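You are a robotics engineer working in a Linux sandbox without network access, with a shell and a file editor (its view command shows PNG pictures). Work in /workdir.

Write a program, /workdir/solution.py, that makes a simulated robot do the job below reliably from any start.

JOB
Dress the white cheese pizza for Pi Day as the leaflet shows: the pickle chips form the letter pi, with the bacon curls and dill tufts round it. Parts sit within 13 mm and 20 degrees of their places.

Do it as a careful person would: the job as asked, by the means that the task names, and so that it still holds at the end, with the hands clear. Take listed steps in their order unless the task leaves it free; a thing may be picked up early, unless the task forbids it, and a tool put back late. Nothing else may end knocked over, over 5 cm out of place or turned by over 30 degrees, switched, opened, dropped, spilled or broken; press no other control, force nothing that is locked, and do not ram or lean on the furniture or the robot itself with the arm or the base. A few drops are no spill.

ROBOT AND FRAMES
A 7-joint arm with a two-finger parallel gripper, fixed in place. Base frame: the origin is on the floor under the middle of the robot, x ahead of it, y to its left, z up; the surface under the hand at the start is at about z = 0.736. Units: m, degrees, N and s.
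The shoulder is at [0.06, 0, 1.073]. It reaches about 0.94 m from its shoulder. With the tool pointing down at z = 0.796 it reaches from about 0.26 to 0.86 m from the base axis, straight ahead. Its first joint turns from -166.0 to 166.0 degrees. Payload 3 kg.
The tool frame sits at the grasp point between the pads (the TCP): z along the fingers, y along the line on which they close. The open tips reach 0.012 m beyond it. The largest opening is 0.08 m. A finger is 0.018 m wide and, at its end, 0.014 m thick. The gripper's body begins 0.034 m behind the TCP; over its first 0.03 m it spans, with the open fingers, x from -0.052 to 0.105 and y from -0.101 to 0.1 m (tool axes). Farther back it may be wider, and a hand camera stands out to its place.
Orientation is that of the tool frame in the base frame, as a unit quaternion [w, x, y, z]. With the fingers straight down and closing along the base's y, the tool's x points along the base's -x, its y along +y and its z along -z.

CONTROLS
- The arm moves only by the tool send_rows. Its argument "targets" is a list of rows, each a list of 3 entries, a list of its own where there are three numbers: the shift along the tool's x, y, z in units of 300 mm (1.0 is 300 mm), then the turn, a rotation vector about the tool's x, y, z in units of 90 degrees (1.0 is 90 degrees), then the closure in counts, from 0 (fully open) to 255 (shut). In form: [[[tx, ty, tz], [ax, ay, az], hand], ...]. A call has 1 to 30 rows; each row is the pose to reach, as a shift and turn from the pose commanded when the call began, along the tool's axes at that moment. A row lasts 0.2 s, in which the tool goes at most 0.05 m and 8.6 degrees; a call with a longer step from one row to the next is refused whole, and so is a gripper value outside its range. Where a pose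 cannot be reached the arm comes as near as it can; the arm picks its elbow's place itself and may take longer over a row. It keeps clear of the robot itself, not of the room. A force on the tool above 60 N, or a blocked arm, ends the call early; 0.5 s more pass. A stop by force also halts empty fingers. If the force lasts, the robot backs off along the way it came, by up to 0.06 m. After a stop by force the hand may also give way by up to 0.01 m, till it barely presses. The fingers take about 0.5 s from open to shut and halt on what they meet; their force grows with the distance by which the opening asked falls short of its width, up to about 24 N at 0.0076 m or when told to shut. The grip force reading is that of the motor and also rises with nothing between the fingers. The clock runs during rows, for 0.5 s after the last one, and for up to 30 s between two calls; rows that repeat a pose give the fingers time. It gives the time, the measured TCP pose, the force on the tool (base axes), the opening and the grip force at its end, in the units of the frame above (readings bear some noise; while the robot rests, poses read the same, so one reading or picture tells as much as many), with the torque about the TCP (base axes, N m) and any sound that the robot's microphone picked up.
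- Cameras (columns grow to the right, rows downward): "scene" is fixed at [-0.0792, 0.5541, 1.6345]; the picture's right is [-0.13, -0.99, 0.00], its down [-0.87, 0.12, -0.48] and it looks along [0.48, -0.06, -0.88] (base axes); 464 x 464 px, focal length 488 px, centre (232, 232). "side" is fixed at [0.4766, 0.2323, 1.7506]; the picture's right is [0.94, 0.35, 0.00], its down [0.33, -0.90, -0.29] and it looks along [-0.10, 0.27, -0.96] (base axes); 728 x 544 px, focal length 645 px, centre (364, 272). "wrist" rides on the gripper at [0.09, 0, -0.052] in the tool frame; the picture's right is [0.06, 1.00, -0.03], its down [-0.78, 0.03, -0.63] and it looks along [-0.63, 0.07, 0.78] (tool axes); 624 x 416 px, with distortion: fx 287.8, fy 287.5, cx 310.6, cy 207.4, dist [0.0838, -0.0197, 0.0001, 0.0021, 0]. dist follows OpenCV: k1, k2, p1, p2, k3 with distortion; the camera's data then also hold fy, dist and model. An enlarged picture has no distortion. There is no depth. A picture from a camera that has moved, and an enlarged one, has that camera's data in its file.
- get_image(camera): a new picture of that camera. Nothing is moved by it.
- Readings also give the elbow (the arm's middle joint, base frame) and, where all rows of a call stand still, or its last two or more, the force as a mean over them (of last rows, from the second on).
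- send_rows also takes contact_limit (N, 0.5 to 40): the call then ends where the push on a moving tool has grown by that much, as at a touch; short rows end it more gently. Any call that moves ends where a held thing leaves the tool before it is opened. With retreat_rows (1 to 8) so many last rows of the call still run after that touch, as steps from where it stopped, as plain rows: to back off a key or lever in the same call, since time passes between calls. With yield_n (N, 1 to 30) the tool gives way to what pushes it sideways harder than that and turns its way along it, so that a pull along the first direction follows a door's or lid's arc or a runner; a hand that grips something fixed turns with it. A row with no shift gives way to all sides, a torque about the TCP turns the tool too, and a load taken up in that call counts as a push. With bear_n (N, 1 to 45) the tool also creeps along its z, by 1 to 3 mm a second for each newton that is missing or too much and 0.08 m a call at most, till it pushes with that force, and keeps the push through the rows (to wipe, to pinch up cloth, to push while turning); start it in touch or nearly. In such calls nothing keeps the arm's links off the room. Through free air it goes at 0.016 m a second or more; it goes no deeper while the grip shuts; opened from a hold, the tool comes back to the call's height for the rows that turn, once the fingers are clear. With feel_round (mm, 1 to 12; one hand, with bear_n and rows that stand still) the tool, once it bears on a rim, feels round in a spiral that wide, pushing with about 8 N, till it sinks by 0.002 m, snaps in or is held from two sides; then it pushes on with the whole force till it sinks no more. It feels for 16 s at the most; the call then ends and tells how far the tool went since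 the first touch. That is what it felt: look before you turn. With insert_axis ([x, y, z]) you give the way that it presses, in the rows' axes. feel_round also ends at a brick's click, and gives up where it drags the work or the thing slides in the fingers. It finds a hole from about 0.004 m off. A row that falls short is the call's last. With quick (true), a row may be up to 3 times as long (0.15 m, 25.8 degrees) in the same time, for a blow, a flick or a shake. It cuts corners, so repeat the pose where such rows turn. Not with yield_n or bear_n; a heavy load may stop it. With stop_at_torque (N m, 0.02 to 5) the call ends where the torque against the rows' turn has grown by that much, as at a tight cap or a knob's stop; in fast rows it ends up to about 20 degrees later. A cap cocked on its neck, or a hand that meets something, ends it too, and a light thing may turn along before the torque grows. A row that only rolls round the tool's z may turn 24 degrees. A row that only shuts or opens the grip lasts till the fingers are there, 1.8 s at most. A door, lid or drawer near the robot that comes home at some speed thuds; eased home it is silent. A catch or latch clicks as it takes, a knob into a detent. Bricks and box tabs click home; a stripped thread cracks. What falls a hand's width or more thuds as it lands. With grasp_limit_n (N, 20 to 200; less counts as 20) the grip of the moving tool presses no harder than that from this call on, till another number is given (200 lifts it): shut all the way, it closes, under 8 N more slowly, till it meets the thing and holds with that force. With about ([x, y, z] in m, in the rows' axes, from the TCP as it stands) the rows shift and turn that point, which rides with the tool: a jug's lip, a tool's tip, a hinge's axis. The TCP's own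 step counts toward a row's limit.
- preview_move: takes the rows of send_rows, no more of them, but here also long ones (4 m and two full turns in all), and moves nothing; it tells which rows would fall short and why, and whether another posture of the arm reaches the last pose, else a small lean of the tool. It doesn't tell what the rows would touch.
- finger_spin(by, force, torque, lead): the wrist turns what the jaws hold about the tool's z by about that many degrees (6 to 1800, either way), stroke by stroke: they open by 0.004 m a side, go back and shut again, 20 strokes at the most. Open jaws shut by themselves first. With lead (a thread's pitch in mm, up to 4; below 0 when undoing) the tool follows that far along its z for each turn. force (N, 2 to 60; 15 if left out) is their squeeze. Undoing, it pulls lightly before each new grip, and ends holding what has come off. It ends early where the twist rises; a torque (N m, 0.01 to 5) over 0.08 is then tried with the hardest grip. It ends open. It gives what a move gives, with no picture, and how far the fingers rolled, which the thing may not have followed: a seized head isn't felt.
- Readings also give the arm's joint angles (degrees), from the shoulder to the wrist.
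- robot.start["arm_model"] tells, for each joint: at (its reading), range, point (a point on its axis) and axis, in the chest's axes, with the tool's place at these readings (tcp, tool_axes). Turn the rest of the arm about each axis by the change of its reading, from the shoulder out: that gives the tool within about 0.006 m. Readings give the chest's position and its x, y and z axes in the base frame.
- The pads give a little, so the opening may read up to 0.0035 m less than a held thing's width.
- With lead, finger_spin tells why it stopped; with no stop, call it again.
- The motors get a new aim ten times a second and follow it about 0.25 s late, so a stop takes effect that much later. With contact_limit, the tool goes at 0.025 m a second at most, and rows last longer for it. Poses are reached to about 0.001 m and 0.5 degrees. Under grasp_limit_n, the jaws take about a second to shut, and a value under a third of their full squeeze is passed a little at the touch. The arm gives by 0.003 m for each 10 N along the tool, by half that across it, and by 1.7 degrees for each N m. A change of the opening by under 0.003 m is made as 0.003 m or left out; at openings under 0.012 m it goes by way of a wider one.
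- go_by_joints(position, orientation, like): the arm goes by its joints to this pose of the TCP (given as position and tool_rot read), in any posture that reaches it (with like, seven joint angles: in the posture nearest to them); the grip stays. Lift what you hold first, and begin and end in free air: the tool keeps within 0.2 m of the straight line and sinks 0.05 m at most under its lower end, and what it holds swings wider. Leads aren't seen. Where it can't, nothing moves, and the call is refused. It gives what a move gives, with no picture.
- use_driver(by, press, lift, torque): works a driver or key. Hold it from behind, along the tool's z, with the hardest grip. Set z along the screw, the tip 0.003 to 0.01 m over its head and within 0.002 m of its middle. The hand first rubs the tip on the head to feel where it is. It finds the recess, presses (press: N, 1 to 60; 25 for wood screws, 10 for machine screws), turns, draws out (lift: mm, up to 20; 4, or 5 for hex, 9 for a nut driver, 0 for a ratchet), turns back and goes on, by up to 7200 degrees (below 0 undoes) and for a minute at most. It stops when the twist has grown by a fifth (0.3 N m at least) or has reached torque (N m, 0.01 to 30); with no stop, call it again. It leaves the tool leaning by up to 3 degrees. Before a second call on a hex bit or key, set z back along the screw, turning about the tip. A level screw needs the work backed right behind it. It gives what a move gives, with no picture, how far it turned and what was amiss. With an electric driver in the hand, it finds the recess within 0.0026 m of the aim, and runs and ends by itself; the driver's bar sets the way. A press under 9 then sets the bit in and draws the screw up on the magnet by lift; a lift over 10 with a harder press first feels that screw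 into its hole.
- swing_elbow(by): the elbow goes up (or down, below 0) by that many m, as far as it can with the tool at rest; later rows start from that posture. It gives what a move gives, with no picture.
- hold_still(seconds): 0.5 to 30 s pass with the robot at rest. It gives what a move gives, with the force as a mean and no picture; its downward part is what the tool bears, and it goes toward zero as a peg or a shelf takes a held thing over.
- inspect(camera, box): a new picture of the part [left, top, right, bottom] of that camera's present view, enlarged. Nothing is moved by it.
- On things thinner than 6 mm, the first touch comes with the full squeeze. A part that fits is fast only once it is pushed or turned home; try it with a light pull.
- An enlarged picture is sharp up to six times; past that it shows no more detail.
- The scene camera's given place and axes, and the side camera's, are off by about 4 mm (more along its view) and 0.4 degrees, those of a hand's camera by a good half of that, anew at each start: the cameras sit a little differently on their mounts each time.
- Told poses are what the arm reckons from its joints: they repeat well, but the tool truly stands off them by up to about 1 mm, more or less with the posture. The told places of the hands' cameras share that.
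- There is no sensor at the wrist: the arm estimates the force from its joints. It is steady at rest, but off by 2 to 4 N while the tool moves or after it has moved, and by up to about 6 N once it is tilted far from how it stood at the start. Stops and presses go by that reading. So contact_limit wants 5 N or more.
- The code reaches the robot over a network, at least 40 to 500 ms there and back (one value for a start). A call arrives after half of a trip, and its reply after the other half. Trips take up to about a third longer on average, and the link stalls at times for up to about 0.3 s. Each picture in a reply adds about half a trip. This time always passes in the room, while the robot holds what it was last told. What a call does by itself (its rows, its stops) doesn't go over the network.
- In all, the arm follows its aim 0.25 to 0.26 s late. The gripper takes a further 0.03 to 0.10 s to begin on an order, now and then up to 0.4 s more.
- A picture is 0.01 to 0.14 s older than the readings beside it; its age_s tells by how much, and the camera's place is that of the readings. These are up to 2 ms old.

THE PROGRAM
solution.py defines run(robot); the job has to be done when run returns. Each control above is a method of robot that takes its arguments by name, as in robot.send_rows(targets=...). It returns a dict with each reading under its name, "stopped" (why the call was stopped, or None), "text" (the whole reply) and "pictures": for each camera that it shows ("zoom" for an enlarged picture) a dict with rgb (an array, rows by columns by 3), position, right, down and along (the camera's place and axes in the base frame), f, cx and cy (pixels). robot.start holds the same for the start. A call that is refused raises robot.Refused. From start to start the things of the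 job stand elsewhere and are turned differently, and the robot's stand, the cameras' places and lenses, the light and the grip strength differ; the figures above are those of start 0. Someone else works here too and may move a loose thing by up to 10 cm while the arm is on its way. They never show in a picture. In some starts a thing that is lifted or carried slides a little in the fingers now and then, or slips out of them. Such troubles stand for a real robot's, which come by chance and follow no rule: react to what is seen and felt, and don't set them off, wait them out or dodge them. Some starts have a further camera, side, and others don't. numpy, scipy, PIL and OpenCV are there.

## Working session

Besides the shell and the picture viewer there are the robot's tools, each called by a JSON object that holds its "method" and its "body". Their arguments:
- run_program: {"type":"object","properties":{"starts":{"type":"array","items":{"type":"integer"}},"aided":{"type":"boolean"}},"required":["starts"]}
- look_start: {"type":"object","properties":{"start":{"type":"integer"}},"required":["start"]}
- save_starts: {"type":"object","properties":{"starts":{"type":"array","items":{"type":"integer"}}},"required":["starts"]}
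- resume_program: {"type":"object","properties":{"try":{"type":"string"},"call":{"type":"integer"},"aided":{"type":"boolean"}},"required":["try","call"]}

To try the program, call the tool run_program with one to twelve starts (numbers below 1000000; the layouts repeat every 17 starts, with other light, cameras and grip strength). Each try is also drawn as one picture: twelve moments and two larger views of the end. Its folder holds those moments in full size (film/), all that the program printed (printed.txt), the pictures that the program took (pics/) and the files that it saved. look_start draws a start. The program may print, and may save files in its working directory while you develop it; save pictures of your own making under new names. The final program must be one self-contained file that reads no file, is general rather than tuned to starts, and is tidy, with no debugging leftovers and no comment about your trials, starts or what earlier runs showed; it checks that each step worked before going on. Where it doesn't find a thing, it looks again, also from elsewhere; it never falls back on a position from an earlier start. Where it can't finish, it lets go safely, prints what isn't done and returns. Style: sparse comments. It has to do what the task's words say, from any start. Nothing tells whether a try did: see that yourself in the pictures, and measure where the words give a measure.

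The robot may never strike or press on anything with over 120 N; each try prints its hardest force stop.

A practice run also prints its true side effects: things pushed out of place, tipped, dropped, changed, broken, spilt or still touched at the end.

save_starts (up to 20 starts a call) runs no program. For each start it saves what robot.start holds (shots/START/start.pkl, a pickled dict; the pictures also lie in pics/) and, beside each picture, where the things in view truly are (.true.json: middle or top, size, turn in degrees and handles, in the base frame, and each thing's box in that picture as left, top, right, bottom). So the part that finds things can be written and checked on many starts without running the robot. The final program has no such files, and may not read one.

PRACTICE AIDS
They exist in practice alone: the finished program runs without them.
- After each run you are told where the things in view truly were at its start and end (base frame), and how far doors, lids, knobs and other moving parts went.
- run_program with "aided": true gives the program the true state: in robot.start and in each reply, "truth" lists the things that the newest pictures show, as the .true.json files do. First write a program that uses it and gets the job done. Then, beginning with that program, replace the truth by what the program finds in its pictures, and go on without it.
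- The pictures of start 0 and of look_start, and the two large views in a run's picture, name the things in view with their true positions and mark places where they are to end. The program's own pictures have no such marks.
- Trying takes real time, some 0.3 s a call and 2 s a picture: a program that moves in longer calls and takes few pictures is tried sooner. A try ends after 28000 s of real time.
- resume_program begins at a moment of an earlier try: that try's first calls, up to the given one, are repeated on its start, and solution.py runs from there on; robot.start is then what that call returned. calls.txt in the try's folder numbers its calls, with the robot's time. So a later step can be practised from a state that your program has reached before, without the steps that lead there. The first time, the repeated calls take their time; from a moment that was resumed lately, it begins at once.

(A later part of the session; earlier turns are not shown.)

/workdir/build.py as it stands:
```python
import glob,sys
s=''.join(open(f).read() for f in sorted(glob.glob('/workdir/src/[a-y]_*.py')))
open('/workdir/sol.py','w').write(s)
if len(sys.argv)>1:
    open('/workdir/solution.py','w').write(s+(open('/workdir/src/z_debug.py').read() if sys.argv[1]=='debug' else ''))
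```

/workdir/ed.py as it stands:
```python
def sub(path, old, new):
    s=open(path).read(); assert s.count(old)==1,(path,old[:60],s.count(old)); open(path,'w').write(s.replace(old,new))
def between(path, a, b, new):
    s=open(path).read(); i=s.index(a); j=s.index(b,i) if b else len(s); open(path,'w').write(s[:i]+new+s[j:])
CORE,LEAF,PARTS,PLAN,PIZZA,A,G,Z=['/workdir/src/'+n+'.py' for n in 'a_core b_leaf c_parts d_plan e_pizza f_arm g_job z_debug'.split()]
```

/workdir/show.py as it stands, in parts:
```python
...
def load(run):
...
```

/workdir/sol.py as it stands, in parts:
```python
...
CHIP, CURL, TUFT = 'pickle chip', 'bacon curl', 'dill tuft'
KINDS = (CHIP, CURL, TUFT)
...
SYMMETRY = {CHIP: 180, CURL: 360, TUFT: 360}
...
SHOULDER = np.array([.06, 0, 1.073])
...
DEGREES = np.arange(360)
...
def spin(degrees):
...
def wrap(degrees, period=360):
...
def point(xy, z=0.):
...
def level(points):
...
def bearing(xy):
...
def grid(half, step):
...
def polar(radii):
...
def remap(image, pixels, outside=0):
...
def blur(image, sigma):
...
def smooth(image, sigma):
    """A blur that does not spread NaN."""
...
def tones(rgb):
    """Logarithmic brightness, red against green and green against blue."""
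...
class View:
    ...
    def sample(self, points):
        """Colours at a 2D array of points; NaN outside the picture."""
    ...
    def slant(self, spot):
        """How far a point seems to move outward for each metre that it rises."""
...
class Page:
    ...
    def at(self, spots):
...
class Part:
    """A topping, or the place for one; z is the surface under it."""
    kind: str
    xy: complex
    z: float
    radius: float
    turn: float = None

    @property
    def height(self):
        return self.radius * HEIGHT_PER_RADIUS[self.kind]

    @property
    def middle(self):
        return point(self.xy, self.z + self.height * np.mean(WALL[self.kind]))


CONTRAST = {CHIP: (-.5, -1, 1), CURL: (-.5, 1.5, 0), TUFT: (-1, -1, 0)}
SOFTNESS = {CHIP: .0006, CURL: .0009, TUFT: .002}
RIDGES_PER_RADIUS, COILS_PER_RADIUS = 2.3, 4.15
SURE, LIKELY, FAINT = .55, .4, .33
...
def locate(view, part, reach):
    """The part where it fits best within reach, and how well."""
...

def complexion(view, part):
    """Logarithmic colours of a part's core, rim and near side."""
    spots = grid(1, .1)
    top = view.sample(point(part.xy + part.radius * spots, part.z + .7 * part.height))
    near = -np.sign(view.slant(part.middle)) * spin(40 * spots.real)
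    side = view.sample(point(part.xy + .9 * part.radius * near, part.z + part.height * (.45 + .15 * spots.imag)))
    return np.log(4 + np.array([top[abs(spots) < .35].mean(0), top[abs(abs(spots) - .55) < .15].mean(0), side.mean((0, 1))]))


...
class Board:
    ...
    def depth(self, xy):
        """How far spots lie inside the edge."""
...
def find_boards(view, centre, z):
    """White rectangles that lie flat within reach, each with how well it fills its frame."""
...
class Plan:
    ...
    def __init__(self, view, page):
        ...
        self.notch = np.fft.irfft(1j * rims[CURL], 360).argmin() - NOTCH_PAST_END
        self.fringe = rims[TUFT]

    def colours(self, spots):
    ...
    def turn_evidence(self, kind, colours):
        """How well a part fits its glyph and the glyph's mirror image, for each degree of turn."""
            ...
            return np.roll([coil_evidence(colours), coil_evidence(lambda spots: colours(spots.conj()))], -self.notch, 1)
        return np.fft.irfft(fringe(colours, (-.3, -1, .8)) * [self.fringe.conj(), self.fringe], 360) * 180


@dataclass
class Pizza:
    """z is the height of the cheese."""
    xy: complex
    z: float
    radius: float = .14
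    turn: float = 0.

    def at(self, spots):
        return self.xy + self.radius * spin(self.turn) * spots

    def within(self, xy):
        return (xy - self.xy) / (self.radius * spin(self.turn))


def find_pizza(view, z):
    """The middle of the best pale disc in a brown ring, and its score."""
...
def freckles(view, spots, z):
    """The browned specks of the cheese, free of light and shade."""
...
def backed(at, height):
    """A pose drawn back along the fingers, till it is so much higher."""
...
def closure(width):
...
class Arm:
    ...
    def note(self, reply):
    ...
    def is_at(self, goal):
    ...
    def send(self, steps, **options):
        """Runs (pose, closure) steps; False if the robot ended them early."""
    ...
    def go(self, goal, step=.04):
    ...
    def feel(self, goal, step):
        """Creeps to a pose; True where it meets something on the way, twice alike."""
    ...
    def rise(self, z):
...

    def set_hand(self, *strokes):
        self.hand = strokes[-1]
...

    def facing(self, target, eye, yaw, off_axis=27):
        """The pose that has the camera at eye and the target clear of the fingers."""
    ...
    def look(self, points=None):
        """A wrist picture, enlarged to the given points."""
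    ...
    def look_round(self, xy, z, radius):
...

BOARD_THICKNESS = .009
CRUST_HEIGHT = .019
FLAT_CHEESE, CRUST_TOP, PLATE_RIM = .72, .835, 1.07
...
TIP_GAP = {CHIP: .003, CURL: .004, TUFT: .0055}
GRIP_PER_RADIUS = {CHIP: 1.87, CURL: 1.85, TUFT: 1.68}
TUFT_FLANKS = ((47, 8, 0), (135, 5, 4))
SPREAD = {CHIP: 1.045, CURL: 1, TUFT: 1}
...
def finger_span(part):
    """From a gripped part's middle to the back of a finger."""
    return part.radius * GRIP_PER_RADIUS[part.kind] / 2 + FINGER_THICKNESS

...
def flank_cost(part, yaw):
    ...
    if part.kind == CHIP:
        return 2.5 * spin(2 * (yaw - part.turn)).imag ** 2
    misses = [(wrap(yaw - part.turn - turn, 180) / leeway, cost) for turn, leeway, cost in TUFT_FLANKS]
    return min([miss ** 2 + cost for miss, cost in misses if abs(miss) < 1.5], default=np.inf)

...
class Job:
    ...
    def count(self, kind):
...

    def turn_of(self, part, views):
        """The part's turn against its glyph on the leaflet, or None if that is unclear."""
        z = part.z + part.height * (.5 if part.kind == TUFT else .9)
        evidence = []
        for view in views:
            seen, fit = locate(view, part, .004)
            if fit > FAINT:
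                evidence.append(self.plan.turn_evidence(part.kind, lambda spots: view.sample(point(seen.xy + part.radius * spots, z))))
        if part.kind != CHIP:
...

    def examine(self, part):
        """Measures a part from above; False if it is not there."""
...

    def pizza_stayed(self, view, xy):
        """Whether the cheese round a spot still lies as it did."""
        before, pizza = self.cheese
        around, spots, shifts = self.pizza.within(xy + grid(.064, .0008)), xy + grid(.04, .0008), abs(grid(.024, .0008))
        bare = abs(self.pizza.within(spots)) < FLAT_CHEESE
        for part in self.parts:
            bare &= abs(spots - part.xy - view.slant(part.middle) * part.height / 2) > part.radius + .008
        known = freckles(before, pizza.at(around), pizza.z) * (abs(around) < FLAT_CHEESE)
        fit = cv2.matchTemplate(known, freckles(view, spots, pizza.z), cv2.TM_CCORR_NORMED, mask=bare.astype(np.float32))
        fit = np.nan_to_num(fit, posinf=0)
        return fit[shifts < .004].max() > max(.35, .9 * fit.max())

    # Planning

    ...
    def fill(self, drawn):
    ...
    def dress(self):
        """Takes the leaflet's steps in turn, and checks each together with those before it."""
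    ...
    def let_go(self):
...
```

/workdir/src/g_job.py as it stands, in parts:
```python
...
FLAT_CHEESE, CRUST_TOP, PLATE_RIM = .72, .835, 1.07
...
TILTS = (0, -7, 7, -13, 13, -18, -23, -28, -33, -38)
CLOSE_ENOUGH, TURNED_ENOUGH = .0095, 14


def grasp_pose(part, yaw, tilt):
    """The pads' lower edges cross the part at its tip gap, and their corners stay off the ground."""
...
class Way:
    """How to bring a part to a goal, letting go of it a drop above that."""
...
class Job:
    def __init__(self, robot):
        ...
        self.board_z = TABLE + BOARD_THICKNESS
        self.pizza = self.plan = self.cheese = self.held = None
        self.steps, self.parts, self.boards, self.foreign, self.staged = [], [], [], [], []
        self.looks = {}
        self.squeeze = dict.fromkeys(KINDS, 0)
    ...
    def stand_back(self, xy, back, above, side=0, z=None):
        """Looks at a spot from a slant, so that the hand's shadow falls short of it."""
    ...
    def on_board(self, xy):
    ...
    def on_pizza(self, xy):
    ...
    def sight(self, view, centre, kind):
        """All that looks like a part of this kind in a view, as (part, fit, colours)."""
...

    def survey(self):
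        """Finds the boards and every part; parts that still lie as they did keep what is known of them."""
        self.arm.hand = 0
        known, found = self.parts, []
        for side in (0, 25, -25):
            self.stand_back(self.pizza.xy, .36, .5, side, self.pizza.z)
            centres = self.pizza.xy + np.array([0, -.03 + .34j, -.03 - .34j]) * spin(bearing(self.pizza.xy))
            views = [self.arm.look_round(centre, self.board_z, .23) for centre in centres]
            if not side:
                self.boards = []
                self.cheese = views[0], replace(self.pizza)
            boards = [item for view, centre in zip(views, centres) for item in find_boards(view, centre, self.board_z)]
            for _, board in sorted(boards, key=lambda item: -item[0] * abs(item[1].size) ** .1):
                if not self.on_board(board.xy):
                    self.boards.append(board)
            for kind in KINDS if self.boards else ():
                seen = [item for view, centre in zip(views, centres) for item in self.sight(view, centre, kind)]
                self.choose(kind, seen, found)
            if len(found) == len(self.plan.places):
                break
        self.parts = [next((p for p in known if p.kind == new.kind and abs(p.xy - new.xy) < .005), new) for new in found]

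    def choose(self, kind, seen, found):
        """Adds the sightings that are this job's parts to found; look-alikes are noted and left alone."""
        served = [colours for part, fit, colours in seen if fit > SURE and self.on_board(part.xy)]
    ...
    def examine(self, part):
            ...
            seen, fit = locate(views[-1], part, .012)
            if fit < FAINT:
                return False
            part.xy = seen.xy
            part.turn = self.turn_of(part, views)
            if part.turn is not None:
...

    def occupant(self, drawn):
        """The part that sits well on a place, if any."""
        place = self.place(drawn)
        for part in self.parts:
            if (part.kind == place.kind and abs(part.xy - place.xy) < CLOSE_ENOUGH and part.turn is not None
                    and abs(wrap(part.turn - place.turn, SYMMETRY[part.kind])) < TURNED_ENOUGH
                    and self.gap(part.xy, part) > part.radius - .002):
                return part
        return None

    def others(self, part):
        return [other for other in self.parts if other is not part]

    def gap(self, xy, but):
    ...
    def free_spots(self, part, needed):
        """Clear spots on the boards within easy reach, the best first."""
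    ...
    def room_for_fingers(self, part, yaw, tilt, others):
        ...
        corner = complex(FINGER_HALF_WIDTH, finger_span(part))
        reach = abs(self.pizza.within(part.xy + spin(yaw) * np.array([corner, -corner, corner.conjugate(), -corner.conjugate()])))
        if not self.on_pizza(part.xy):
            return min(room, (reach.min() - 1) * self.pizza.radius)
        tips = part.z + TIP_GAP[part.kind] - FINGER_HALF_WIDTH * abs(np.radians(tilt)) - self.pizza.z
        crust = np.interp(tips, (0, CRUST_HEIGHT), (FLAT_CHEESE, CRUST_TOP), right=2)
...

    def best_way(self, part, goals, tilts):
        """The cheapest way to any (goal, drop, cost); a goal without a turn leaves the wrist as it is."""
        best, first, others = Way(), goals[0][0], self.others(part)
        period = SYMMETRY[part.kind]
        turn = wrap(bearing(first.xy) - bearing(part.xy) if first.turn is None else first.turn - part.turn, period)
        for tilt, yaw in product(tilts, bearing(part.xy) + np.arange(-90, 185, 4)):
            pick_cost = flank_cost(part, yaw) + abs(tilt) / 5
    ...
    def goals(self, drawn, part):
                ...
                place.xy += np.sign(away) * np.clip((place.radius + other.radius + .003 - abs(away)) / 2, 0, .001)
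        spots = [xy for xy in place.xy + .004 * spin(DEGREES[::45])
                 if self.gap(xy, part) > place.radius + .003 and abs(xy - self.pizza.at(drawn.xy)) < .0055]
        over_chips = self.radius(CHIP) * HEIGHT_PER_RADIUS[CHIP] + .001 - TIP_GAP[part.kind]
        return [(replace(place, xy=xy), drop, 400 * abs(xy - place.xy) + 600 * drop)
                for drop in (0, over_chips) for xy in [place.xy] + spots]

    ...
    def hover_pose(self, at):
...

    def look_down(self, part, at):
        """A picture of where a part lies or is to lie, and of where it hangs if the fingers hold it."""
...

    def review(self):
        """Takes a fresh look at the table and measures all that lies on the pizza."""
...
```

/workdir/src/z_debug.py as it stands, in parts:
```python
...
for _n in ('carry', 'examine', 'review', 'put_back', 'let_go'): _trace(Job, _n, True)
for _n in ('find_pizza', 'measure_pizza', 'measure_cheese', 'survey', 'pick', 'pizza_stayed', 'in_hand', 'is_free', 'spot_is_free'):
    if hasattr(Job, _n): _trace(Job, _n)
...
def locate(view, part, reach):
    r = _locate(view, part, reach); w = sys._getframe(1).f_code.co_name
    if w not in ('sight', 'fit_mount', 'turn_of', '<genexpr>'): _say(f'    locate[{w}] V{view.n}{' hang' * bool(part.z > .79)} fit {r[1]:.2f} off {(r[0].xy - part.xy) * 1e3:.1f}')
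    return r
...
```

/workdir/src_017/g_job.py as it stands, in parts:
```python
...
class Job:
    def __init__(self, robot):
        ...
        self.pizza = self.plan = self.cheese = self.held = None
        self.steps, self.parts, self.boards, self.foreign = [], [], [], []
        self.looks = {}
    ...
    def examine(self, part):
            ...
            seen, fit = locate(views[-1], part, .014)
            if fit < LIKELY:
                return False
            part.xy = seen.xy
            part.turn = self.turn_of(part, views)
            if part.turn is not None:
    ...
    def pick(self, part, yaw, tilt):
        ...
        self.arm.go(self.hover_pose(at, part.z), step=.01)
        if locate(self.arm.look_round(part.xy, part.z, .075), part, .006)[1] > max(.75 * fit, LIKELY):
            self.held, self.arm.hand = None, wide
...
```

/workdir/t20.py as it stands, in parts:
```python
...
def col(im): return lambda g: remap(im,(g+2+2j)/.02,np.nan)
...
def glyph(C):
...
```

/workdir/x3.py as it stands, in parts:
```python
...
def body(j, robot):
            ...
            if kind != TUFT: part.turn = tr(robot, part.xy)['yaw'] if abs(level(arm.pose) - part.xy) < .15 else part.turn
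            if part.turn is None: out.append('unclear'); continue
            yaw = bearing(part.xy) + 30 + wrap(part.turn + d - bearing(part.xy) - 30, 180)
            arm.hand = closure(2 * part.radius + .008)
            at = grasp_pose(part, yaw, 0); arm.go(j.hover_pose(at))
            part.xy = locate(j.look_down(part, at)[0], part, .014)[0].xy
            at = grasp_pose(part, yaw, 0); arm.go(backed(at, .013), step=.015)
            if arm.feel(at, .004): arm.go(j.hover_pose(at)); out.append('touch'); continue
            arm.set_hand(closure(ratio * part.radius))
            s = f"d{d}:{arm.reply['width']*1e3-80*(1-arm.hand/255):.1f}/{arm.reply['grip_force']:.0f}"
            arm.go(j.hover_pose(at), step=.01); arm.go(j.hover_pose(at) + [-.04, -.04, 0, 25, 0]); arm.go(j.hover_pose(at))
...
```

```bash
cd /workdir && cp -r src src_033 && python - <<'EOF'
from ed import *
sub(PARTS,"CONTRAST = {CHIP: (-.5, -1, 1),","CONTRAST = {CHIP: (-.5, -1.7, 1),")
sub(PARTS,"SOFTNESS = {CHIP: .0006,","SOFTNESS = {CHIP: .0007,")
sub(PARTS,'''def complexion(''','''def needle_evidence(colours, sample):
    """For each degree, how well a tuft's needles match those of a sample that is turned so far."""
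    def detail(rgb):
        shade = np.tensordot((-.5, -1, .4), tones(rgb), 1)
        fine = np.nan_to_num(smooth(shade, .7) - smooth(shade, 4))
        return fine / (blur(abs(fine), 6) + .1)

    seen, spots = detail(colours(grid(1.5, .03))), grid(40, 1)
    rays = remap(detail(sample(.03 * spots)), polar(np.arange(18, 37)) - spots[0, 0])
    rays -= ndimage.gaussian_filter1d(rays, 25, 0, mode='wrap')
    patterns = (remap(rays, abs(spots) - 18 + 1j * ((np.angle(spots, deg=True) - turn) % 360)) for turn in DEGREES)
    return np.array([cv2.matchTemplate(seen, pattern, cv2.TM_CCORR_NORMED).max() for pattern in patterns])


def complexion(''')
sub(PLAN,"        self.fringe = rims[TUFT]\n","        self.fringe, self.first_tuft = rims[TUFT], None\n")
sub(PLAN,"""self.fringe], 360) * 180
""",'''self.fringe], 360) * 180

    def turn(self, kind, tops):
        """A part's turn against its glyph, from its colours in some views; None if unclear or not upright."""
        if kind == TUFT and self.first_tuft:
            fits = np.max([needle_evidence(top, self.first_tuft) for top in tops], 0)
            return float(fits.argmax()) if fits.max() > .33 else None
        evidence = [self.turn_evidence(kind, top) for top in tops]
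        for top, (upright, mirrored) in zip(tops, evidence) if kind != CHIP else ():
            if upright.max() > max(.54, mirrored.max() + .1):
                if kind == TUFT and upright.max() > .6:
                    self.first_tuft = lambda spots: top(spots * spin(upright.argmax()))
                return float(upright.argmax())
        if kind != CHIP and len(tops) < 3:
            return None
        upright, mirrored = sum(evidence)
        apart = abs(wrap(np.arange(len(upright)) - upright.argmax(), len(upright)))
        return float(upright.argmax()) if upright.max() > 1.15 * max(upright[apart > 15].max(), mirrored.max()) else None
''')
between(G,"    def turn_of(","    def examine(",'''    def turn_of(self, part, views):
        z = part.z + part.height * (.5 if part.kind == TUFT else .9)
        found = [(view, *locate(view, part, .004)) for view in views]
        tops = [lambda spots, view=view, xy=seen.xy: view.sample(point(xy + part.radius * spots, z))
                for view, seen, fit in found if fit > FAINT]
        return self.plan.turn(part.kind, tops) if tops else None

''')
between(G,"    def pizza_stayed(","    # Planning",'''    def pizza_stayed(self, view, xy):
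        """Whether the cheese round a spot still lies as it did."""
        before, pizza = self.cheese
        around, spots = self.pizza.within(xy + grid(.0672, .0008)), xy + grid(.064, .0008)
        bare = abs(self.pizza.within(spots)) < FLAT_CHEESE
        for part, viewer in product(self.parts, (before, view)):
            bare &= abs(spots - part.xy - viewer.slant(part.middle) * part.height / 2) > part.radius + .008
        known = freckles(before, pizza.at(around), pizza.z) * (abs(around) < FLAT_CHEESE)
        fit = cv2.matchTemplate(known, freckles(view, spots, pizza.z), cv2.TM_CCORR_NORMED, mask=bare.astype(np.float32))
        return np.nan_to_num(fit, posinf=0).max() > .3

''')
sub(G,"GRIP_PER_RADIUS = {CHIP: 1.87, CURL: 1.85, TUFT: 1.68}\n","WIDTH_PER_RADIUS = {CHIP: 1.87, CURL: 1.92, TUFT: 1.75}\nGRIP_PER_RADIUS = {CHIP: 1.82, CURL: 1.72, TUFT: 1.6}\n")
sub(G,"return part.radius * GRIP_PER_RADIUS[part.kind] / 2","return part.radius * WIDTH_PER_RADIUS[part.kind] / 2")
sub(G,"        return 2.5 * spin(2 * (yaw - part.turn)).imag ** 2\n","        return 4 * min(1, (wrap(yaw - part.turn, 90) / 15) ** 2) + .3 * spin(yaw - part.turn).real ** 2\n")
sub(G,"if abs(miss) < 1.5], default=np.inf)","if abs(miss) < 1.5], default=40)")
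EOF
python build.py; cat > t23.py <<'EOF'
import pickle,numpy as np,sol
from sol import *
from show import view
D=pickle.load(open('cheese.pkl','rb'))
for c,s in (((-.5,-1.7,1),.0007),((-.5,-2,1),.0006),((-.5,-2,1),.0008)):
    sol.CONTRAST[CHIP]=c; sol.SOFTNESS[CHIP]=s; P=[];N=[]
    for r,i,l,m,g,t in D:
        p,f=locate(view(l,m),Part(**g),.012)
        if t is None: N.append(f)
        else: P.append((f,abs(p.xy-t)*1e3))
    P=np.array(P); print(c,s,len(P),'fit',np.percentile(P[:,0],[0,2,5,50]).round(2),'err',np.percentile(P[:,1],[50,90,97,100]).round(1),'empty',np.percentile(N,[50,95,100]).round(2))
from t20 import S,col,glyph
P=[]
for r in sorted({s[0] for s in S}):
    T=[s for s in S if s[0]==r][:23]; C=col(T[0][2]); t,g=glyph(C)
    for _,i,im,ch in T[1:]:
        e=needle_evidence(col(im),lambda s:C(s*spin(t))); tg,gg=glyph(col(im)); P.append((e.max(),wrap(e.argmax()-tg) if gg>.56 else 0))
P=np.array(P); print(np.sort(P[:,0])[:16].round(2),abs(P[:,1]).max())
EOF
python t23.py
```

```text
(-0.5, -1.7, 1) 0.0007 104 fit [0.34 0.41 0.45 0.66] err [1.3 2.3 2.6 3.2] empty [0.2  0.3  0.37]
(-0.5, -2, 1) 0.0006 104 fit [0.3  0.37 0.41 0.63] err [1.3 2.3 2.8 4.5] empty [0.19 0.27 0.33]
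(-0.5, -2, 1) 0.0008 104 fit [0.36 0.42 0.47 0.69] err [1.3 2.3 2.5 3.2] empty [0.22 0.31 0.38]
[0.2  0.21 0.22 0.27 0.27 0.28 0.28 0.28 0.28 0.4  0.41 0.41 0.43 0.55
 0.57 0.58] 1.0
```

```bash
cd /workdir && grep -n "first_tuft\|WIDTH_PER" src/*.py | head && python - <<'EOF'
from ed import *
sub(PARTS,"    turn: float = None\n","    turn: float = None\n    moves: int = 0\n")
between(A,"    def set_hand(","    def facing(",'''    def set_hand(self, width):
        self.hand = closure(width)
        if not self.send([(self.pose, self.hand)] * 3):
            self.note(self.robot.hold_still(seconds=.5))

''')
between(G,"    def survey(","    def choose(",'''    def survey(self):
        """Finds the boards and every part; parts that still lie as they did keep what is known of them."""
        self.arm.hand = 0
        known, found, out = self.parts, [], spin(bearing(self.pizza.xy))
        for side, nearer in ((0, 0), (25, 0), (-25, 0), (0, .25)):
            aim = self.pizza.xy - nearer * out
            self.stand_back(aim, .36 - nearer, .5, side, self.pizza.z)
            centres = aim + np.array([0, -.03 + .34j, -.03 - .34j]) * out
            views = [self.arm.look_round(centre, self.board_z, .23) for centre in centres]
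            if not side and not nearer:
                self.boards = []
                self.cheese = views[0], replace(self.pizza)
            boards = [item for view, centre in zip(views, centres) for item in find_boards(view, centre, self.board_z)]
            for _, board in sorted(boards, key=lambda item: -item[0] * abs(item[1].size) ** .1):
                if not self.on_board(board.xy) and not nearer:
                    self.boards.append(board)
            for kind in KINDS if self.boards else ():
                seen = [item for view, centre in zip(views, centres) for item in self.sight(view, centre, kind)]
                self.choose(kind, seen, found)
            if len(found) == len(self.plan.places):
                break
        self.parts = [next((p for p in known if p.kind == new.kind and abs(p.xy - new.xy) < .005), new) for new in found]

''')
between(G,"    def look_down(","    def review(",'''    def look_down(self, part):
        return self.arm.look_round(part.xy, part.z, .07)

    def lower(self, at):
        """Sinks to a pose, the last bit by feel; False if something is in the way."""
        self.arm.go(backed(at, .012), step=.012)
        self.arm.feel(at, .003)
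        return self.arm.is_at(at)

    def pick(self, part, yaw, tilt):
        """Takes a part up; False if it is not where it was or stays lying."""
        room = self.room_for_fingers(part, yaw, tilt, self.others(part))
        self.arm.hand = closure(2 * part.radius + np.clip(2 * room - .004, .004, .008))
        self.arm.go(self.hover_pose(grasp_pose(part, yaw, tilt)))
        seen, fit = locate(self.look_down(part), part, .012)
        if fit < FAINT or abs(seen.xy - part.xy) > .006:
            part.turn = None
            return False
        part.xy = seen.xy
        at = grasp_pose(part, yaw, tilt)
        if self.lower(at):
            self.held = part, at
            self.arm.set_hand(part.radius * GRIP_PER_RADIUS[part.kind] - self.squeeze[part.kind])
        self.arm.go(self.hover_pose(at), step=.01)
        if self.held and locate(self.look_down(part), part, .012)[1] > max(.75 * fit, FAINT):
            self.held = None
            self.squeeze[part.kind] = min(self.squeeze[part.kind] + .0007, .0014)
        if not self.held:
            part.turn = None
        return bool(self.held)

    def release(self):
        part, _ = self.held
        self.arm.set_hand(2 * part.radius + .004)
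        self.held = None
        self.arm.rise(self.hover_pose(self.arm.pose)[2])

    def put_back(self):
        part, at = self.held
        part.turn = None
        self.arm.go(self.hover_pose(at), step=CARRYING_STEP)
        self.lower(backed(at, .0015))
        self.release()

    def carry(self, part, way):
        """Moves a part; False if anything was not as expected."""
        part.moves += 1
        if not self.pick(part, way.pick_yaw, way.tilt):
            return False
        goal = way.goal
        at = grasp_pose(replace(goal, z=goal.z + way.drop + .0015), way.place_yaw, way.tilt)
        self.arm.go(self.hover_pose(at), step=CARRYING_STEP)
        if self.on_pizza(goal.xy) and not self.pizza_stayed(self.look_down(goal), goal.xy) or not self.lower(at):
            self.put_back()
            return False
        self.release()
        seen, fit = locate(self.look_down(goal), goal, .012)
        kept = fit > LIKELY and abs(seen.xy - goal.xy) < .005 and part.turn is not None and part.kind != TUFT
        part.xy, part.z = seen.xy if fit > FAINT else goal.xy, goal.z
        part.turn = part.turn + way.place_yaw - way.pick_yaw if kept else None
        return kept or self.examine(part)

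    def way_aside(self, part):
        """The way to a clear spot on a board, where a part can be taken from any side."""
        for spot in self.free_spots(part, part.radius + .008):
            way = self.best_way(part, [(replace(part, xy=spot, z=self.board_z, turn=None), 0, 0)])
            if way.goal:
                return way
        return Way()

    def way_on(self, part, drawn):
        """A part's next move toward a place, or out of the way if it lies on the pizza and cannot go there."""
        goals = self.goals(drawn, part) if part.kind == drawn.kind else []
        if not goals or part.turn is None:
            return self.way_aside(part) if goals or self.on_pizza(part.xy) else Way()
        direct = self.best_way(part, goals)
        if direct.cost < 8:
            return direct
        aside = self.way_aside(part)
        if aside.goal and direct.goal:
            staged = replace(aside.goal, turn=part.turn + aside.place_yaw - aside.pick_yaw)
            aside.cost += self.best_way(staged, goals, part).cost + 3 + part.moves
        return aside if aside.cost < direct.cost else direct

    def advance(self, drawn):
        """One move toward filling a place, strays on the pizza first; False if the table needs a fresh look."""
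        seated = [self.occupant(step) for step in self.steps]
        loose = [part for part in self.parts if part not in seated and part.moves < MOST_MOVES]
        strays = sorted((p for p in loose if self.on_pizza(p.xy)), key=lambda p: abs(p.xy - self.pizza.at(drawn.xy)))
        supply = sorted((p for p in loose if p.kind == drawn.kind and p not in strays),
                        key=lambda p: (p.moves > 1, abs(p.xy - level(SHOULDER))))
        for part in strays + supply:
            if part.turn is None and not self.examine(part):
                return False
            way = self.way_on(part, drawn)
            if way.goal:
                return self.carry(part, way)
            part.moves += self.on_pizza(part.xy)
        return False

''')
sub(G,"    def best_way(self, part, goals, tilts):","    def best_way(self, part, goals, instead=None):")
sub(G,"goals[0][0], self.others(part)","goals[0][0], self.others(instead or part)")
sub(G,"product(tilts, bearing","product(TILTS, bearing")
sub(G,"""        spots = [xy for xy in place.xy + .004 * spin(DEGREES[::45])
                 if self.gap(xy, part) > place.radius + .003 and abs(xy - self.pizza.at(drawn.xy)) < .0055]
""","""        spots = [xy for xy in place.xy + .004 * spin(DEGREES[::45])
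                 if self.gap(xy, part) > place.radius + .003 and abs(xy - self.pizza.at(drawn.xy)) < .0055]
        if self.gap(place.xy, part) > place.radius - .002:
            spots.insert(0, place.xy)
""")
sub(G,"for xy in [place.xy] + spots]","for xy in spots]")
sub(G,"self.steps, self.parts, self.boards, self.foreign, self.staged = [], [], [], [], []","self.steps, self.parts, self.boards, self.foreign = [], [], [], []")
sub(G,"CLOSE_ENOUGH, TURNED_ENOUGH = .0095, 14\n","CARRYING_STEP = .03\nMOST_MOVES = 7\n")
between(G,"    def occupant(","    def others(",'''    def occupant(self, drawn):
        """The part that sits well on a place, if any; one that is hard to set right gets more leeway."""
        place = self.place(drawn)
        for part in self.parts:
            distance, angle = (.0095, 14) if part.moves < 4 else (.0115, 17.5)
            if (part.kind == place.kind and abs(part.xy - place.xy) < distance and part.turn is not None
                    and abs(wrap(part.turn - place.turn, SYMMETRY[part.kind])) < angle
                    and self.gap(part.xy, part) > part.radius - .003):
                return part
        return None

''')
sub(G,"""            return min(room, (reach.min() - 1) * self.pizza.radius)
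""","""            if self.on_board(part.xy):
                return min(room, (reach.min() - 1) * self.pizza.radius)
            return min(room, (reach.min() - PLATE_RIM) * self.pizza.radius, *(-board.depth(corners).max() for board in self.boards))
""")
sub(G,"""        reach = abs(self.pizza.within(part.xy + spin(yaw) * np.array([corner, -corner, corner.conjugate(), -corner.conjugate()])))
""","""        corners = part.xy + spin(yaw) * np.array([corner, -corner, corner.conjugate(), -corner.conjugate()])
        reach = abs(self.pizza.within(corners))
""")
sub(G,"""                self.held = None
                self.arm.set_hand(self.arm.hand - 19)
""","""                self.release()
""")
sub(G,"""            if fit < FAINT:
                return False
            part.xy = seen.xy
            part.turn = self.turn_of""","""            if fit < LIKELY:
                return False
            part.xy = seen.xy
            part.turn = self.turn_of""")
EOF
sed -n '/def review/,$p' src/g_job.py | head -50
```

```text
src/d_plan.py:43:        self.fringe, self.first_tuft = rims[TUFT], None
src/d_plan.py:82:        if kind == TUFT and self.first_tuft:
src/d_plan.py:83:            fits = np.max([needle_evidence(top, self.first_tuft) for top in tops], 0)
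src/d_plan.py:89:                    self.first_tuft = lambda spots: top(spots * spin(upright.argmax()))
src/g_job.py:8:WIDTH_PER_RADIUS = {CHIP: 1.87, CURL: 1.92, TUFT: 1.75}
src/g_job.py:26:    return part.radius * WIDTH_PER_RADIUS[part.kind] / 2 + FINGER_THICKNESS
    def review(self):
        """Takes a fresh look at the table and measures all that lies on the pizza."""
        self.arm.hand = 0
        self.measure_pizza()
        self.survey()
        placed = [part for part in self.parts if self.on_pizza(part.xy)]
        views = []
        for side in (-50, 0, 50) if placed else ():
            self.stand_back(self.pizza.xy, .24, .3, side, self.pizza.z)
            views.append(self.arm.look_round(self.pizza.xy, self.pizza.z, .8 * self.pizza.radius))
        for part in placed:
            spots = [seen.xy for seen, fit in (locate(view, part, .006) for view in views) if fit > FAINT]
            part.xy = np.mean(spots or part.xy)
            turn = self.turn_of(part, views) if part.kind == CHIP else None
            part.turn = part.turn if turn is None else turn
        for part in placed:
            if part.turn is None or part.kind != CHIP:
                self.examine(part)

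    def missing(self):
        return [drawn for drawn in self.steps if self.occupant(drawn) is None]

    def fill(self, drawn):
        for _ in range(6):
            if self.occupant(drawn):
                return
            try:
                if self.advance(drawn):
                    continue
            except Trouble:
                self.let_go()
            self.review()

    def dress(self):
        """Takes the leaflet's steps in turn, and checks each together with those before it."""
        order = list(dict.fromkeys(drawn.kind for drawn in self.steps))
        for count in range(1, len(order) + 1):
            due = [drawn for drawn in self.steps if drawn.kind in order[:count]]
            for _ in range(3):
                for drawn in due:
                    self.fill(drawn)
                self.review()
                if all(map(self.occupant, due)):
                    break
            else:
                raise Trouble('some parts could not be put right')

    def let_go(self):
        with suppress(Trouble, self.robot.Refused):
            self.arm.rise(self.board_z + .07)
```

```bash
cd /workdir && python - <<'EOF'
from ed import *
between(G,"    def fill(","    def dress(",'''    def fill(self, drawn):
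        for _ in range(3):
            try:
                while not self.occupant(drawn) and self.advance(drawn):
                    pass
            except Trouble:
                self.let_go()
            if self.occupant(drawn):
                return
            self.review()

''')
sub(G,"""            if part.turn is None and not self.examine(part):
                return False
            way = self.way_on(part, drawn)
            if way.goal:
                return self.carry(part, way)
            part.moves += self.on_pizza(part.xy)
""","""            if part.turn is None:
                there = self.examine(part)
                if not there or part.turn is not None:
                    return there
            way = self.way_on(part, drawn)
            if way.goal:
                return self.carry(part, way)
            part.moves += 2 * (part in strays)
""")
sub(G,"""            distance, angle = (.0095, 14) if part.moves < 4 else (.0115, 17.5)
            if (part.kind == place.kind and abs(part.xy - place.xy) < distance and part.turn is not None
                    and abs(wrap(part.turn - place.turn, SYMMETRY[part.kind])) < angle
""","""            leeway = np.interp(part.moves, (2, MOST_MOVES), (.72, 1))
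            if (part.kind == place.kind and abs(part.xy - place.xy) < leeway * PLACE_TOLERANCE and part.turn is not None
                    and abs(wrap(part.turn - place.turn, SYMMETRY[part.kind])) < leeway * TURN_TOLERANCE
""")
sub(G,"BOARD_THICKNESS = .009\n","PLACE_TOLERANCE, TURN_TOLERANCE = .013, 20\nBOARD_THICKNESS = .009\n")
sub(G,"max(.75 * fit, FAINT)","max(.75 * fit, LIKELY)")
sub(Z,"{' hang' * bool(part.z > .79)}","")
sub(Z,"'pick', 'pizza_stayed',","'pick', 'lower', 'pizza_stayed',")
EOF
cat > ev.py <<'EOF'
# ev.py PATTERN : end state against the program's places
import sys,glob,re,numpy as np
from sol import *
from show import load
for f in sorted(glob.glob(f'runs/{sys.argv[1]}*/log.pkl')):
    r=f.split('/')[1]; L,e=load(r); t=open(f'runs/{r}/trace.txt').read(); s=f"{r} carries {t.count('> carry')} reviews {t.count('> review')} left {len(re.findall(r'#\d+ (?:go|feel).*left the tool',t))}"
    for kind in KINDS:
        pl=[p for p in e['places'] if p['kind']==kind]
        if kind!=TUFT and 'truth' in e:
            last={}
            T=[(complex(*x['centre'][:2]),x['yaw'],x.get('tilt',0)) for l in [e,L[-1]] for x in l['truth'] or [] if x['name']==kind]
        else: T=[(p['xy'],999 if p['turn'] is None else p['turn'],0) for p in e['parts'] if p['kind']==kind]
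        if not T or not pl: continue
        m=[(p,min(T,key=lambda x:abs(x[0]-p['xy']))) for p in pl]
        s+=f" | {kind[-4:]} {max(abs(p['xy']-x[0]) for p,x in m)*1e3:.1f}mm {max(abs(wrap(p['turn']-x[1],SYMMETRY[kind])) for p,x in m):.0f}deg T{max(x[2] for p,x in m):.0f}"
    print(s,'|',open(f'runs/{r}/printed.txt').read().strip()[-70:])
EOF
python build.py debug && python -m pyflakes sol.py; python - <<'EOF'
import sys; sys.path.insert(0,'/workdir')
from show import load
L,e=load('033_start38'); print(e['truth'][0])
EOF
cd /workdir; python ev.py 033
```

```text
{'name': 'pickle chip', 'centre': [0.6, 0.489, 0.775], 'size': [0.025, 0.025, 0.008], 'yaw': -97.0, 'tilt': 0, 'foot_top_z': [0.77, 0.779]}
033_start34 carries 26 reviews 8 left 0 | chip 4.4mm 4deg T0 | curl 4.6mm 2deg T0 | tuft 5.2mm 3deg T0 | The pizza is dressed.
033_start35 carries 29 reviews 28 left 1 | chip 5.3mm 7deg T0 | curl 1.3mm 171deg T0 | tuft 84.1mm 6deg T0 | topped, as some parts could not be put right. Not done: 1 x dill tuft.
033_start37 carries 29 reviews 13 left 0 | chip 4.2mm 2deg T0 | curl 3.7mm 1deg T0 | tuft 8.0mm 6deg T0 | The pizza is dressed.
033_start38 carries 21 reviews 3 left 0 | chip 5.3mm 3deg T0 | curl 2.2mm 3deg T0 | tuft 7.9mm 3deg T0 | The pizza is dressed.
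033_start39 carries 22 reviews 4 left 1 | chip 5.5mm 2deg T0 | curl 1.6mm 2deg T0 | tuft 6.2mm 5deg T0 | The pizza is dressed.
033_start40 carries 18 reviews 25 left 0 | chip 5.2mm 3deg T0 | curl 140.7mm 1deg T0 | tuft 334.6mm 30deg T0 | parts could not be put right. Not done: 1 x bacon curl, 3 x dill tuft.
python3.13: No module named pyflakes
```

{"method": "run_program", "body": {"starts": [35,40,41], "aided": true}}

```text
start 35: the program ran to its end; ended at 770 s after 394 calls; force stops 0; side effects: none; picture: runs/040_start35/film.png
truly, at the start (base frame, m): pickle chip middle [0.249, 0.598, 0.759], turned -31.0 degrees; pickle chip middle [0.204, 0.628, 0.759], turned -78.0 degrees; pickle chip middle [0.161, 0.659, 0.759], turned 161.0 degrees; pickle chip middle [0.122, 0.691, 0.759], turned -132.0 degrees; pickle chip middle [0.281, 0.643, 0.759], turned 107.0 degrees; pickle chip middle [0.238, 0.671, 0.759], turned -39.0 degrees; pickle chip middle [0.194, 0.702, 0.759], turned -16.0 degrees; pickle chip middle [0.152, 0.737, 0.759], turned 167.0 degrees; pickle chip middle [0.313, 0.685, 0.759], turned -135.0 degrees; pickle chip middle [0.271, 0.716, 0.759], turned 150.0 degrees; pickle chip middle [0.226, 0.745, 0.759], turned -35.0 degrees; pickle chip middle [0.183, 0.778, 0.759], turned -99.0 degrees; pickle chip middle [0.344, 0.726, 0.759], turned -163.0 degrees; bacon curl middle [0.595, 0.25, 0.762], turned -27.0 degrees; bacon curl middle [0.635, 0.25, 0.762], turned -61.0 degrees; bacon curl middle [0.705, 0.317, 0.762], turned 167.0 degrees
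truly, at the end (base frame, m): pickle chip middle [0.492, 0.586, 0.779], turned -96.0 degrees; pickle chip middle [0.515, 0.562, 0.779], turned -100.0 degrees; pickle chip middle [0.399, 0.454, 0.779], turned 81.0 degrees; pickle chip middle [0.449, 0.54, 0.779], turned -96.0 degrees; pickle chip middle [0.412, 0.482, 0.779], turned 85.0 degrees; pickle chip middle [0.419, 0.55, 0.779], turned -95.0 degrees; pickle chip middle [0.509, 0.532, 0.779], turned -94.0 degrees; pickle chip middle [0.507, 0.504, 0.779], turned 85.0 degrees; pickle chip middle [0.503, 0.474, 0.779], turned -96.0 degrees; pickle chip middle [0.5, 0.444, 0.779], turned 86.0 degrees; pickle chip middle [0.442, 0.483, 0.779], turned -95.0 degrees; pickle chip middle [0.474, 0.479, 0.779], turned -93.0 degrees; pickle chip middle [0.48, 0.535, 0.779], turned -95.0 degrees; bacon curl middle [0.439, 0.433, 0.781], turned -95.0 degrees; bacon curl middle [0.542, 0.5, 0.781], turned -94.0 degrees; bacon curl middle [0.436, 0.58, 0.781], turned -97.0 degrees
The pizza is dressed.

start 40: the program ran to its end; ended at 678 s after 392 calls; force stops 0; side effects: none; picture: runs/040_start40/film.png
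truly, at the start (base frame, m): pickle chip middle [0.291, 0.514, 0.762], turned -56.0 degrees; pickle chip middle [0.261, 0.563, 0.762], turned -104.0 degrees; pickle chip middle [0.235, 0.612, 0.762], turned 136.0 degrees; pickle chip middle [0.212, 0.659, 0.762], turned -157.0 degrees; pickle chip middle [0.34, 0.542, 0.762], turned 81.0 degrees; pickle chip middle [0.313, 0.589, 0.762], turned -64.0 degrees; pickle chip middle [0.285, 0.637, 0.762], turned -42.0 degrees; pickle chip middle [0.261, 0.689, 0.762], turned 141.0 degrees; pickle chip middle [0.39, 0.568, 0.762], turned -160.0 degrees; pickle chip middle [0.364, 0.616, 0.762], turned 125.0 degrees; pickle chip middle [0.335, 0.664, 0.762], turned -61.0 degrees; pickle chip middle [0.309, 0.714, 0.762], turned -125.0 degrees; pickle chip middle [0.438, 0.593, 0.762], turned 172.0 degrees; bacon curl middle [0.606, 0.148, 0.765], turned -11.0 degrees; bacon curl middle [0.67, 0.201, 0.765], turned -141.0 degrees; bacon curl middle [0.687, 0.253, 0.765], turned -69.0 degrees
truly, at the end (base frame, m): pickle chip middle [0.572, 0.329, 0.784], turned -53.0 degrees; pickle chip middle [0.543, 0.504, 0.784], turned -51.0 degrees; pickle chip middle [0.562, 0.361, 0.784], turned 131.0 degrees; pickle chip middle [0.618, 0.452, 0.784], turned 129.0 degrees; pickle chip middle [0.579, 0.503, 0.784], turned 131.0 degrees; pickle chip middle [0.597, 0.477, 0.784], turned -49.0 degrees; pickle chip middle [0.66, 0.4, 0.784], turned -50.0 degrees; pickle chip middle [0.61, 0.407, 0.784], turned 129.0 degrees; pickle chip middle [0.638, 0.425, 0.784], turned 130.0 degrees; pickle chip middle [0.571, 0.453, 0.784], turned 130.0 degrees; pickle chip middle [0.583, 0.386, 0.784], turned -50.0 degrees; pickle chip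 middle [0.516, 0.42, 0.784], turned 130.0 degrees; pickle chip middle [0.544, 0.435, 0.784], turned 130.0 degrees; bacon curl middle [0.616, 0.343, 0.787], turned -50.0 degrees; bacon curl middle [0.506, 0.455, 0.787], turned -51.0 degrees; bacon curl middle [0.65, 0.476, 0.787], turned -50.0 degrees
The pizza is dressed.

start 41: the program ran to its end; ended at 791 s after 423 calls; force stops 0; side effects: none; picture: runs/040_start41/film.png
truly, at the start (base frame, m): pickle chip middle [0.184, 0.595, 0.749], turned -35.0 degrees; pickle chip middle [0.138, 0.629, 0.749], turned -82.0 degrees; pickle chip middle [0.096, 0.664, 0.749], turned 157.0 degrees; pickle chip middle [0.058, 0.7, 0.749], turned -136.0 degrees; pickle chip middle [0.219, 0.639, 0.749], turned 103.0 degrees; pickle chip middle [0.177, 0.672, 0.749], turned -43.0 degrees; pickle chip middle [0.133, 0.707, 0.749], turned -20.0 degrees; pickle chip middle [0.092, 0.746, 0.749], turned 163.0 degrees; pickle chip middle [0.256, 0.681, 0.749], turned -138.0 degrees; pickle chip middle [0.214, 0.716, 0.749], turned 147.0 degrees; pickle chip middle [0.17, 0.749, 0.749], turned -39.0 degrees; pickle chip middle [0.127, 0.786, 0.749], turned -103.0 degrees; pickle chip middle [0.291, 0.722, 0.749], turned -166.0 degrees; bacon curl middle [0.698, 0.306, 0.752], turned -141.0 degrees; bacon curl middle [0.717, 0.363, 0.752], turned 51.0 degrees; bacon curl middle [0.74, 0.417, 0.752], turned 155.0 degrees
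truly, at the end (base frame, m): pickle chip middle [0.386, 0.547, 0.77], turned -22.0 degrees; pickle chip middle [0.419, 0.561, 0.77], turned -21.0 degrees; pickle chip middle [0.467, 0.436, 0.77], turned 160.0 degrees; pickle chip middle [0.502, 0.525, 0.77], turned 159.0 degrees; pickle chip middle [0.492, 0.417, 0.77], turned 154.0 degrees; pickle chip middle [0.445, 0.548, 0.77], turned -22.0 degrees; pickle chip middle [0.474, 0.538, 0.77], turned -20.0 degrees; pickle chip middle [0.404, 0.465, 0.77], turned 160.0 degrees; pickle chip middle [0.532, 0.514, 0.77], turned 160.0 degrees; pickle chip middle [0.422, 0.491, 0.77], turned 159.0 degrees; pickle chip middle [0.436, 0.519, 0.77], turned -21.0 degrees; pickle chip middle [0.476, 0.469, 0.77], turned 160.0 degrees; pickle chip middle [0.488, 0.498, 0.77], turned 159.0 degrees; bacon curl middle [0.527, 0.448, 0.772], turned -24.0 degrees; bacon curl middle [0.38, 0.489, 0.772], turned -21.0 degrees; bacon curl middle [0.489, 0.574, 0.772], turned -23.0 degrees
The pizza is dressed.
```

```bash
cd /workdir; python ev.py 040; python tr.py 040_start35 14 | cut -c1-170; python tr.py 040_start41 | grep -i "tuft\|NO\|#" | cut -c1-170;  python tr.py 040_start40 | grep -i "C tuft\|NO\|#" | cut -c1-170
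```

```text
040_start35 carries 19 reviews 3 left 0 | chip 4.6mm 4deg T0 | curl 5.3mm 2deg T0 | tuft 2.6mm 5deg T0 | The pizza is dressed.
040_start40 carries 19 reviews 3 left 0 | chip 5.1mm 2deg T0 | curl 3.4mm 1deg T0 | tuft 8.6mm 1deg T0 | The pizza is dressed.
040_start41 carries 20 reviews 4 left 0 | chip 5.2mm 5deg T0 | curl 1.6mm 3deg T0 | tuft 3.8mm 3deg T0 | The pizza is dressed.
C chip .183,.778 t78 > .473,.479 c0.6 y167>173 @440s V71:.82/0 lower [ 0.1833 0.7777 0.7695 166.9913 0. ] True f1.7 V72:.08/11 lower [ 0.4732 0.4791 0.791 172.9913 0. ] T
review  @469s measure_pizza V76 <pizza 0.4641,0.5079 z0.7745 R0.1433 t264.0> survey parts [13, 3, 3] unknown 6 boards 2
examine  <curl .598,.250 tNone> @492s V83:.86/2
C curl .597,.249 t332 > .438,.431 c2.5 y167>99 @496s V84:.85/2 lower [ 0.595 0.2496 0.7705 166.8689 0. ] True f12.0 V85:.06/9 lower [ 0.4384 0.4319 0.792 98.8689 0. ] Tru
examine  <curl .637,.250 tNone> @521s V88:.86/3
C curl .635,.248 t299 > .544,.499 c0.3 y49>14 @525s V89:.85/2 lower [ 0.6361 0.2502 0.7705 49.3789 0. ] True f11.4 V90:.09/12 lower [ 0.544 0.4991 0.792 14.3789 0. ] True
examine  <curl .706,.318 tNone> @550s V93:.86/2
C curl .706,.315 t168 > .436,.579 c0.7 y-12>84 @555s V94:.85/1 lower [ 0.7051 0.3165 0.7705 -11.9439 0. ] True f11.8 V95:.14/11 lower [ 0.4362 0.5792 0.792 84.0561 0. ] T
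review  @583s measure_pizza V99 <pizza 0.4638,0.5076 z0.7745 R0.1433 t264.0> survey parts [13, 3, 3] unknown 3 boards 2
examine  <curl .440,.431 t264> @606s V106:.87/0
examine  <curl .543,.499 t264> @610s V107:.86/1
examine  <curl .436,.578 t264> @614s V108:.85/1
examine  <tuft .627,.186 tNone> @616s V109:.89/2
C tuft .625,.186 t151 > .533,.459 c3.9 y12>125 drop4 @621s V110:.88/0 lower [ 0.6256 0.186 0.772 12.2091 0. ] True f6.8 V111:.14/8 lower [ 0.5334 0.459 0.7978 125.2091 0.
examine  <tuft .534,.459 tNone> @649s V114:.88/3
examine  <tuft .684,.215 tNone> @652s V115:.89/3
C tuft .681,.213 t103 > .538,.540 c6.3 y-31>130 drop4 @656s V116:.88/0 lower [ 0.682 0.2136 0.772 -31.0171 0. ] True f7.4 V117:.18/2 lower [ 0.538 0.5407 0.7978 129.9829 
examine  <tuft .538,.538 tNone> @686s V120:.89/2
examine  <tuft .742,.250 tNone> @689s V121:.89/4
C tuft .739,.248 t320 > .384,.517 c2.0 y190>134 @694s V122:.88/1 lower [ 0.7381 0.2478 0.772 190.0607 0. ] True f6.2 V123:.07/12 lower [ 0.384 0.5178 0.7935 134.0607 0. ]
examine  <tuft .385,.518 tNone> @719s V126:.89/2
review  @722s measure_pizza V128 <pizza 0.4636,0.5073 z0.7745 R0.1433 t264.0> survey parts [13, 3, 3] unknown 0 boards 2
examine  <curl .440,.431 t264> @746s V135:.87/0
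examine  <curl .543,.499 t267> @750s V136:.85/1
examine  <curl .436,.578 t265> @753s V137:.85/2
examine  <tuft .385,.518 t269> @756s V138:.89/1
examine  <tuft .535,.458 t260> @758s V139:.88/1
examine  <tuft .539,.541 t267> @762s V140:.89/1
let_go  @764s real 828s cpu 25s
 #1find_pizza: find_pizza <pizza 0.4650,0.5000 z0.7650 R0.1400 t0.0> measure_pizza V4 <pizza 0.4561,0.4980 z0.7650 R0.1480 t338.0> survey parts [13, 3, 3] unknown 19 boar
review  @431s measure_pizza V73 <pizza 0.4567,0.4974 z0.7649 R0.1474 t338.0> survey parts [13, 3, 3] unknown 6 boards 2 #234stand_back:
examine  <curl .698,.305 tNone> @457s V80:.88/1
examine  <curl .717,.364 tNone> @488s V85:.87/1
examine  <curl .740,.417 tNone> @515s V90:.89/1
review  @550s measure_pizza V96 <pizza 0.4571,0.4977 z0.7649 R0.1474 t339.0> survey parts [13, 3, 3] unknown 3 boards 2 #297stand_back:
review  @608s measure_pizza V111 <pizza 0.4576,0.4977 z0.7649 R0.1480 t339.0> survey parts [13, 3, 3] unknown 3 boards 2
examine  <tuft .735,.294 tNone> @640s V121:.88/1
C tuft .735,.293 t179 > .445,.580 c5.7 y46>206 drop5 @644s V122:.87/1 lower [ 0.7343 0.294 0.7624 45.5052 0. ] True f11.9 V123:.04/12 lower [ 0.4453 0.5804 0.7884 205.505
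examine  <tuft .447,.579 tNone> @672s V126:.84/4
examine  <tuft .770,.343 tNone> @674s V127:.89/2
C tuft .769,.343 t130 > .524,.554 c5.3 y172>21 drop5 @679s V128:.87/1 lower [ 0.7682 0.3438 0.7624 171.8631 0. ] True f18.8 V129:.12/5 lower [ 0.5246 0.554 0.7884 20.8631
examine  <tuft .524,.553 tNone> @704s V132:.85/0
examine  <tuft .803,.399 tNone> @709s V133:.87/2
C tuft .801,.399 t348 > .426,.424 c7.0 y210>201 tilt-18 @713s V134:.88/1 lower [ 0.7983 0.3977 0.759 210.2819 -18. ] True f13.8 V135:.21/2 lower [ 0.4225 0.4233 0.7805 20
examine  <tuft .426,.423 tNone> @739s V138:.88/1
review  @742s measure_pizza V140 <pizza 0.4576,0.4976 z0.7649 R0.1480 t339.0> survey parts [13, 3, 3] unknown 0 boards 2 #405stand_back:
examine  <tuft .526,.554 t339> @777s V150:.86/2
examine  <tuft .447,.583 t341> @780s V151:.84/2
examine  <tuft .425,.423 t342> @783s V152:.88/0
 #1find_pizza: find_pizza <pizza 0.5900,0.4350 z0.7650 R0.1400 t0.0> measure_pizza V4 <pizza 0.5817,0.4209 z0.7650 R0.1596 t309.0> survey parts [13, 3, 3] unknown 19 boar
examine  <chip .439,.593 tNone> @308s V58:.91/1
review  @412s measure_pizza V76 <pizza 0.5824,0.4221 z0.7794 R0.1571 t309.0> survey parts [13, 3, 3] unknown 6 boards 2
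examine  <curl .608,.148 tNone> @433s V83:.87/1
examine  <curl .671,.199 tNone> @459s V88:.86/1
examine  <curl .689,.252 tNone> @485s V93:.86/1
review  @510s measure_pizza V99 <pizza 0.5823,0.4223 z0.7794 R0.1571 t309.0> survey parts [13, 3, 3] unknown 3 boards 2
examine  <tuft .649,.117 tNone> @540s V109:.88/1
C tuft .649,.117 t161 > .617,.504 c5.7 y29>177 drop5 @543s V110:.87/1 lower [ 0.6499 0.118 0.7754 29.3006 0. ] True f12.6 V111:.09/4 lower [ 0.6172 0.5046 0.8035 177.3006
examine  <tuft .621,.503 tNone> @568s V114:.85/2
examine  <tuft .703,.157 tNone> @570s V115:.88/2
C tuft .701,.157 t112 > .673,.438 c5.5 y152>-11 drop5 @574s V116:.86/1 lower [ 0.7006 0.157 0.7754 151.7583 0. ] True f17.7 V117:.06/9 lower [ 0.6739 0.4386 0.8035 -11.24
examine  <tuft .677,.437 tNone> @599s V120:.86/1
examine  <tuft .757,.203 tNone> @604s V121:.88/2
C tuft .755,.202 t330 > .512,.368 c0.6 y18>-3 @608s V122:.84/1 lower [ 0.7561 0.2031 0.7754 18.2333 0. ] True f13.4 V123:.05/11 lower [ 0.5124 0.3683 0.7984 -2.7667 0. ] 
examine  <tuft .508,.368 tNone> @631s V126:.88/1
review  @635s measure_pizza V128 <pizza 0.5824,0.4224 z0.7794 R0.1571 t309.0> survey parts [13, 3, 3] unknown 0 boards 2
```

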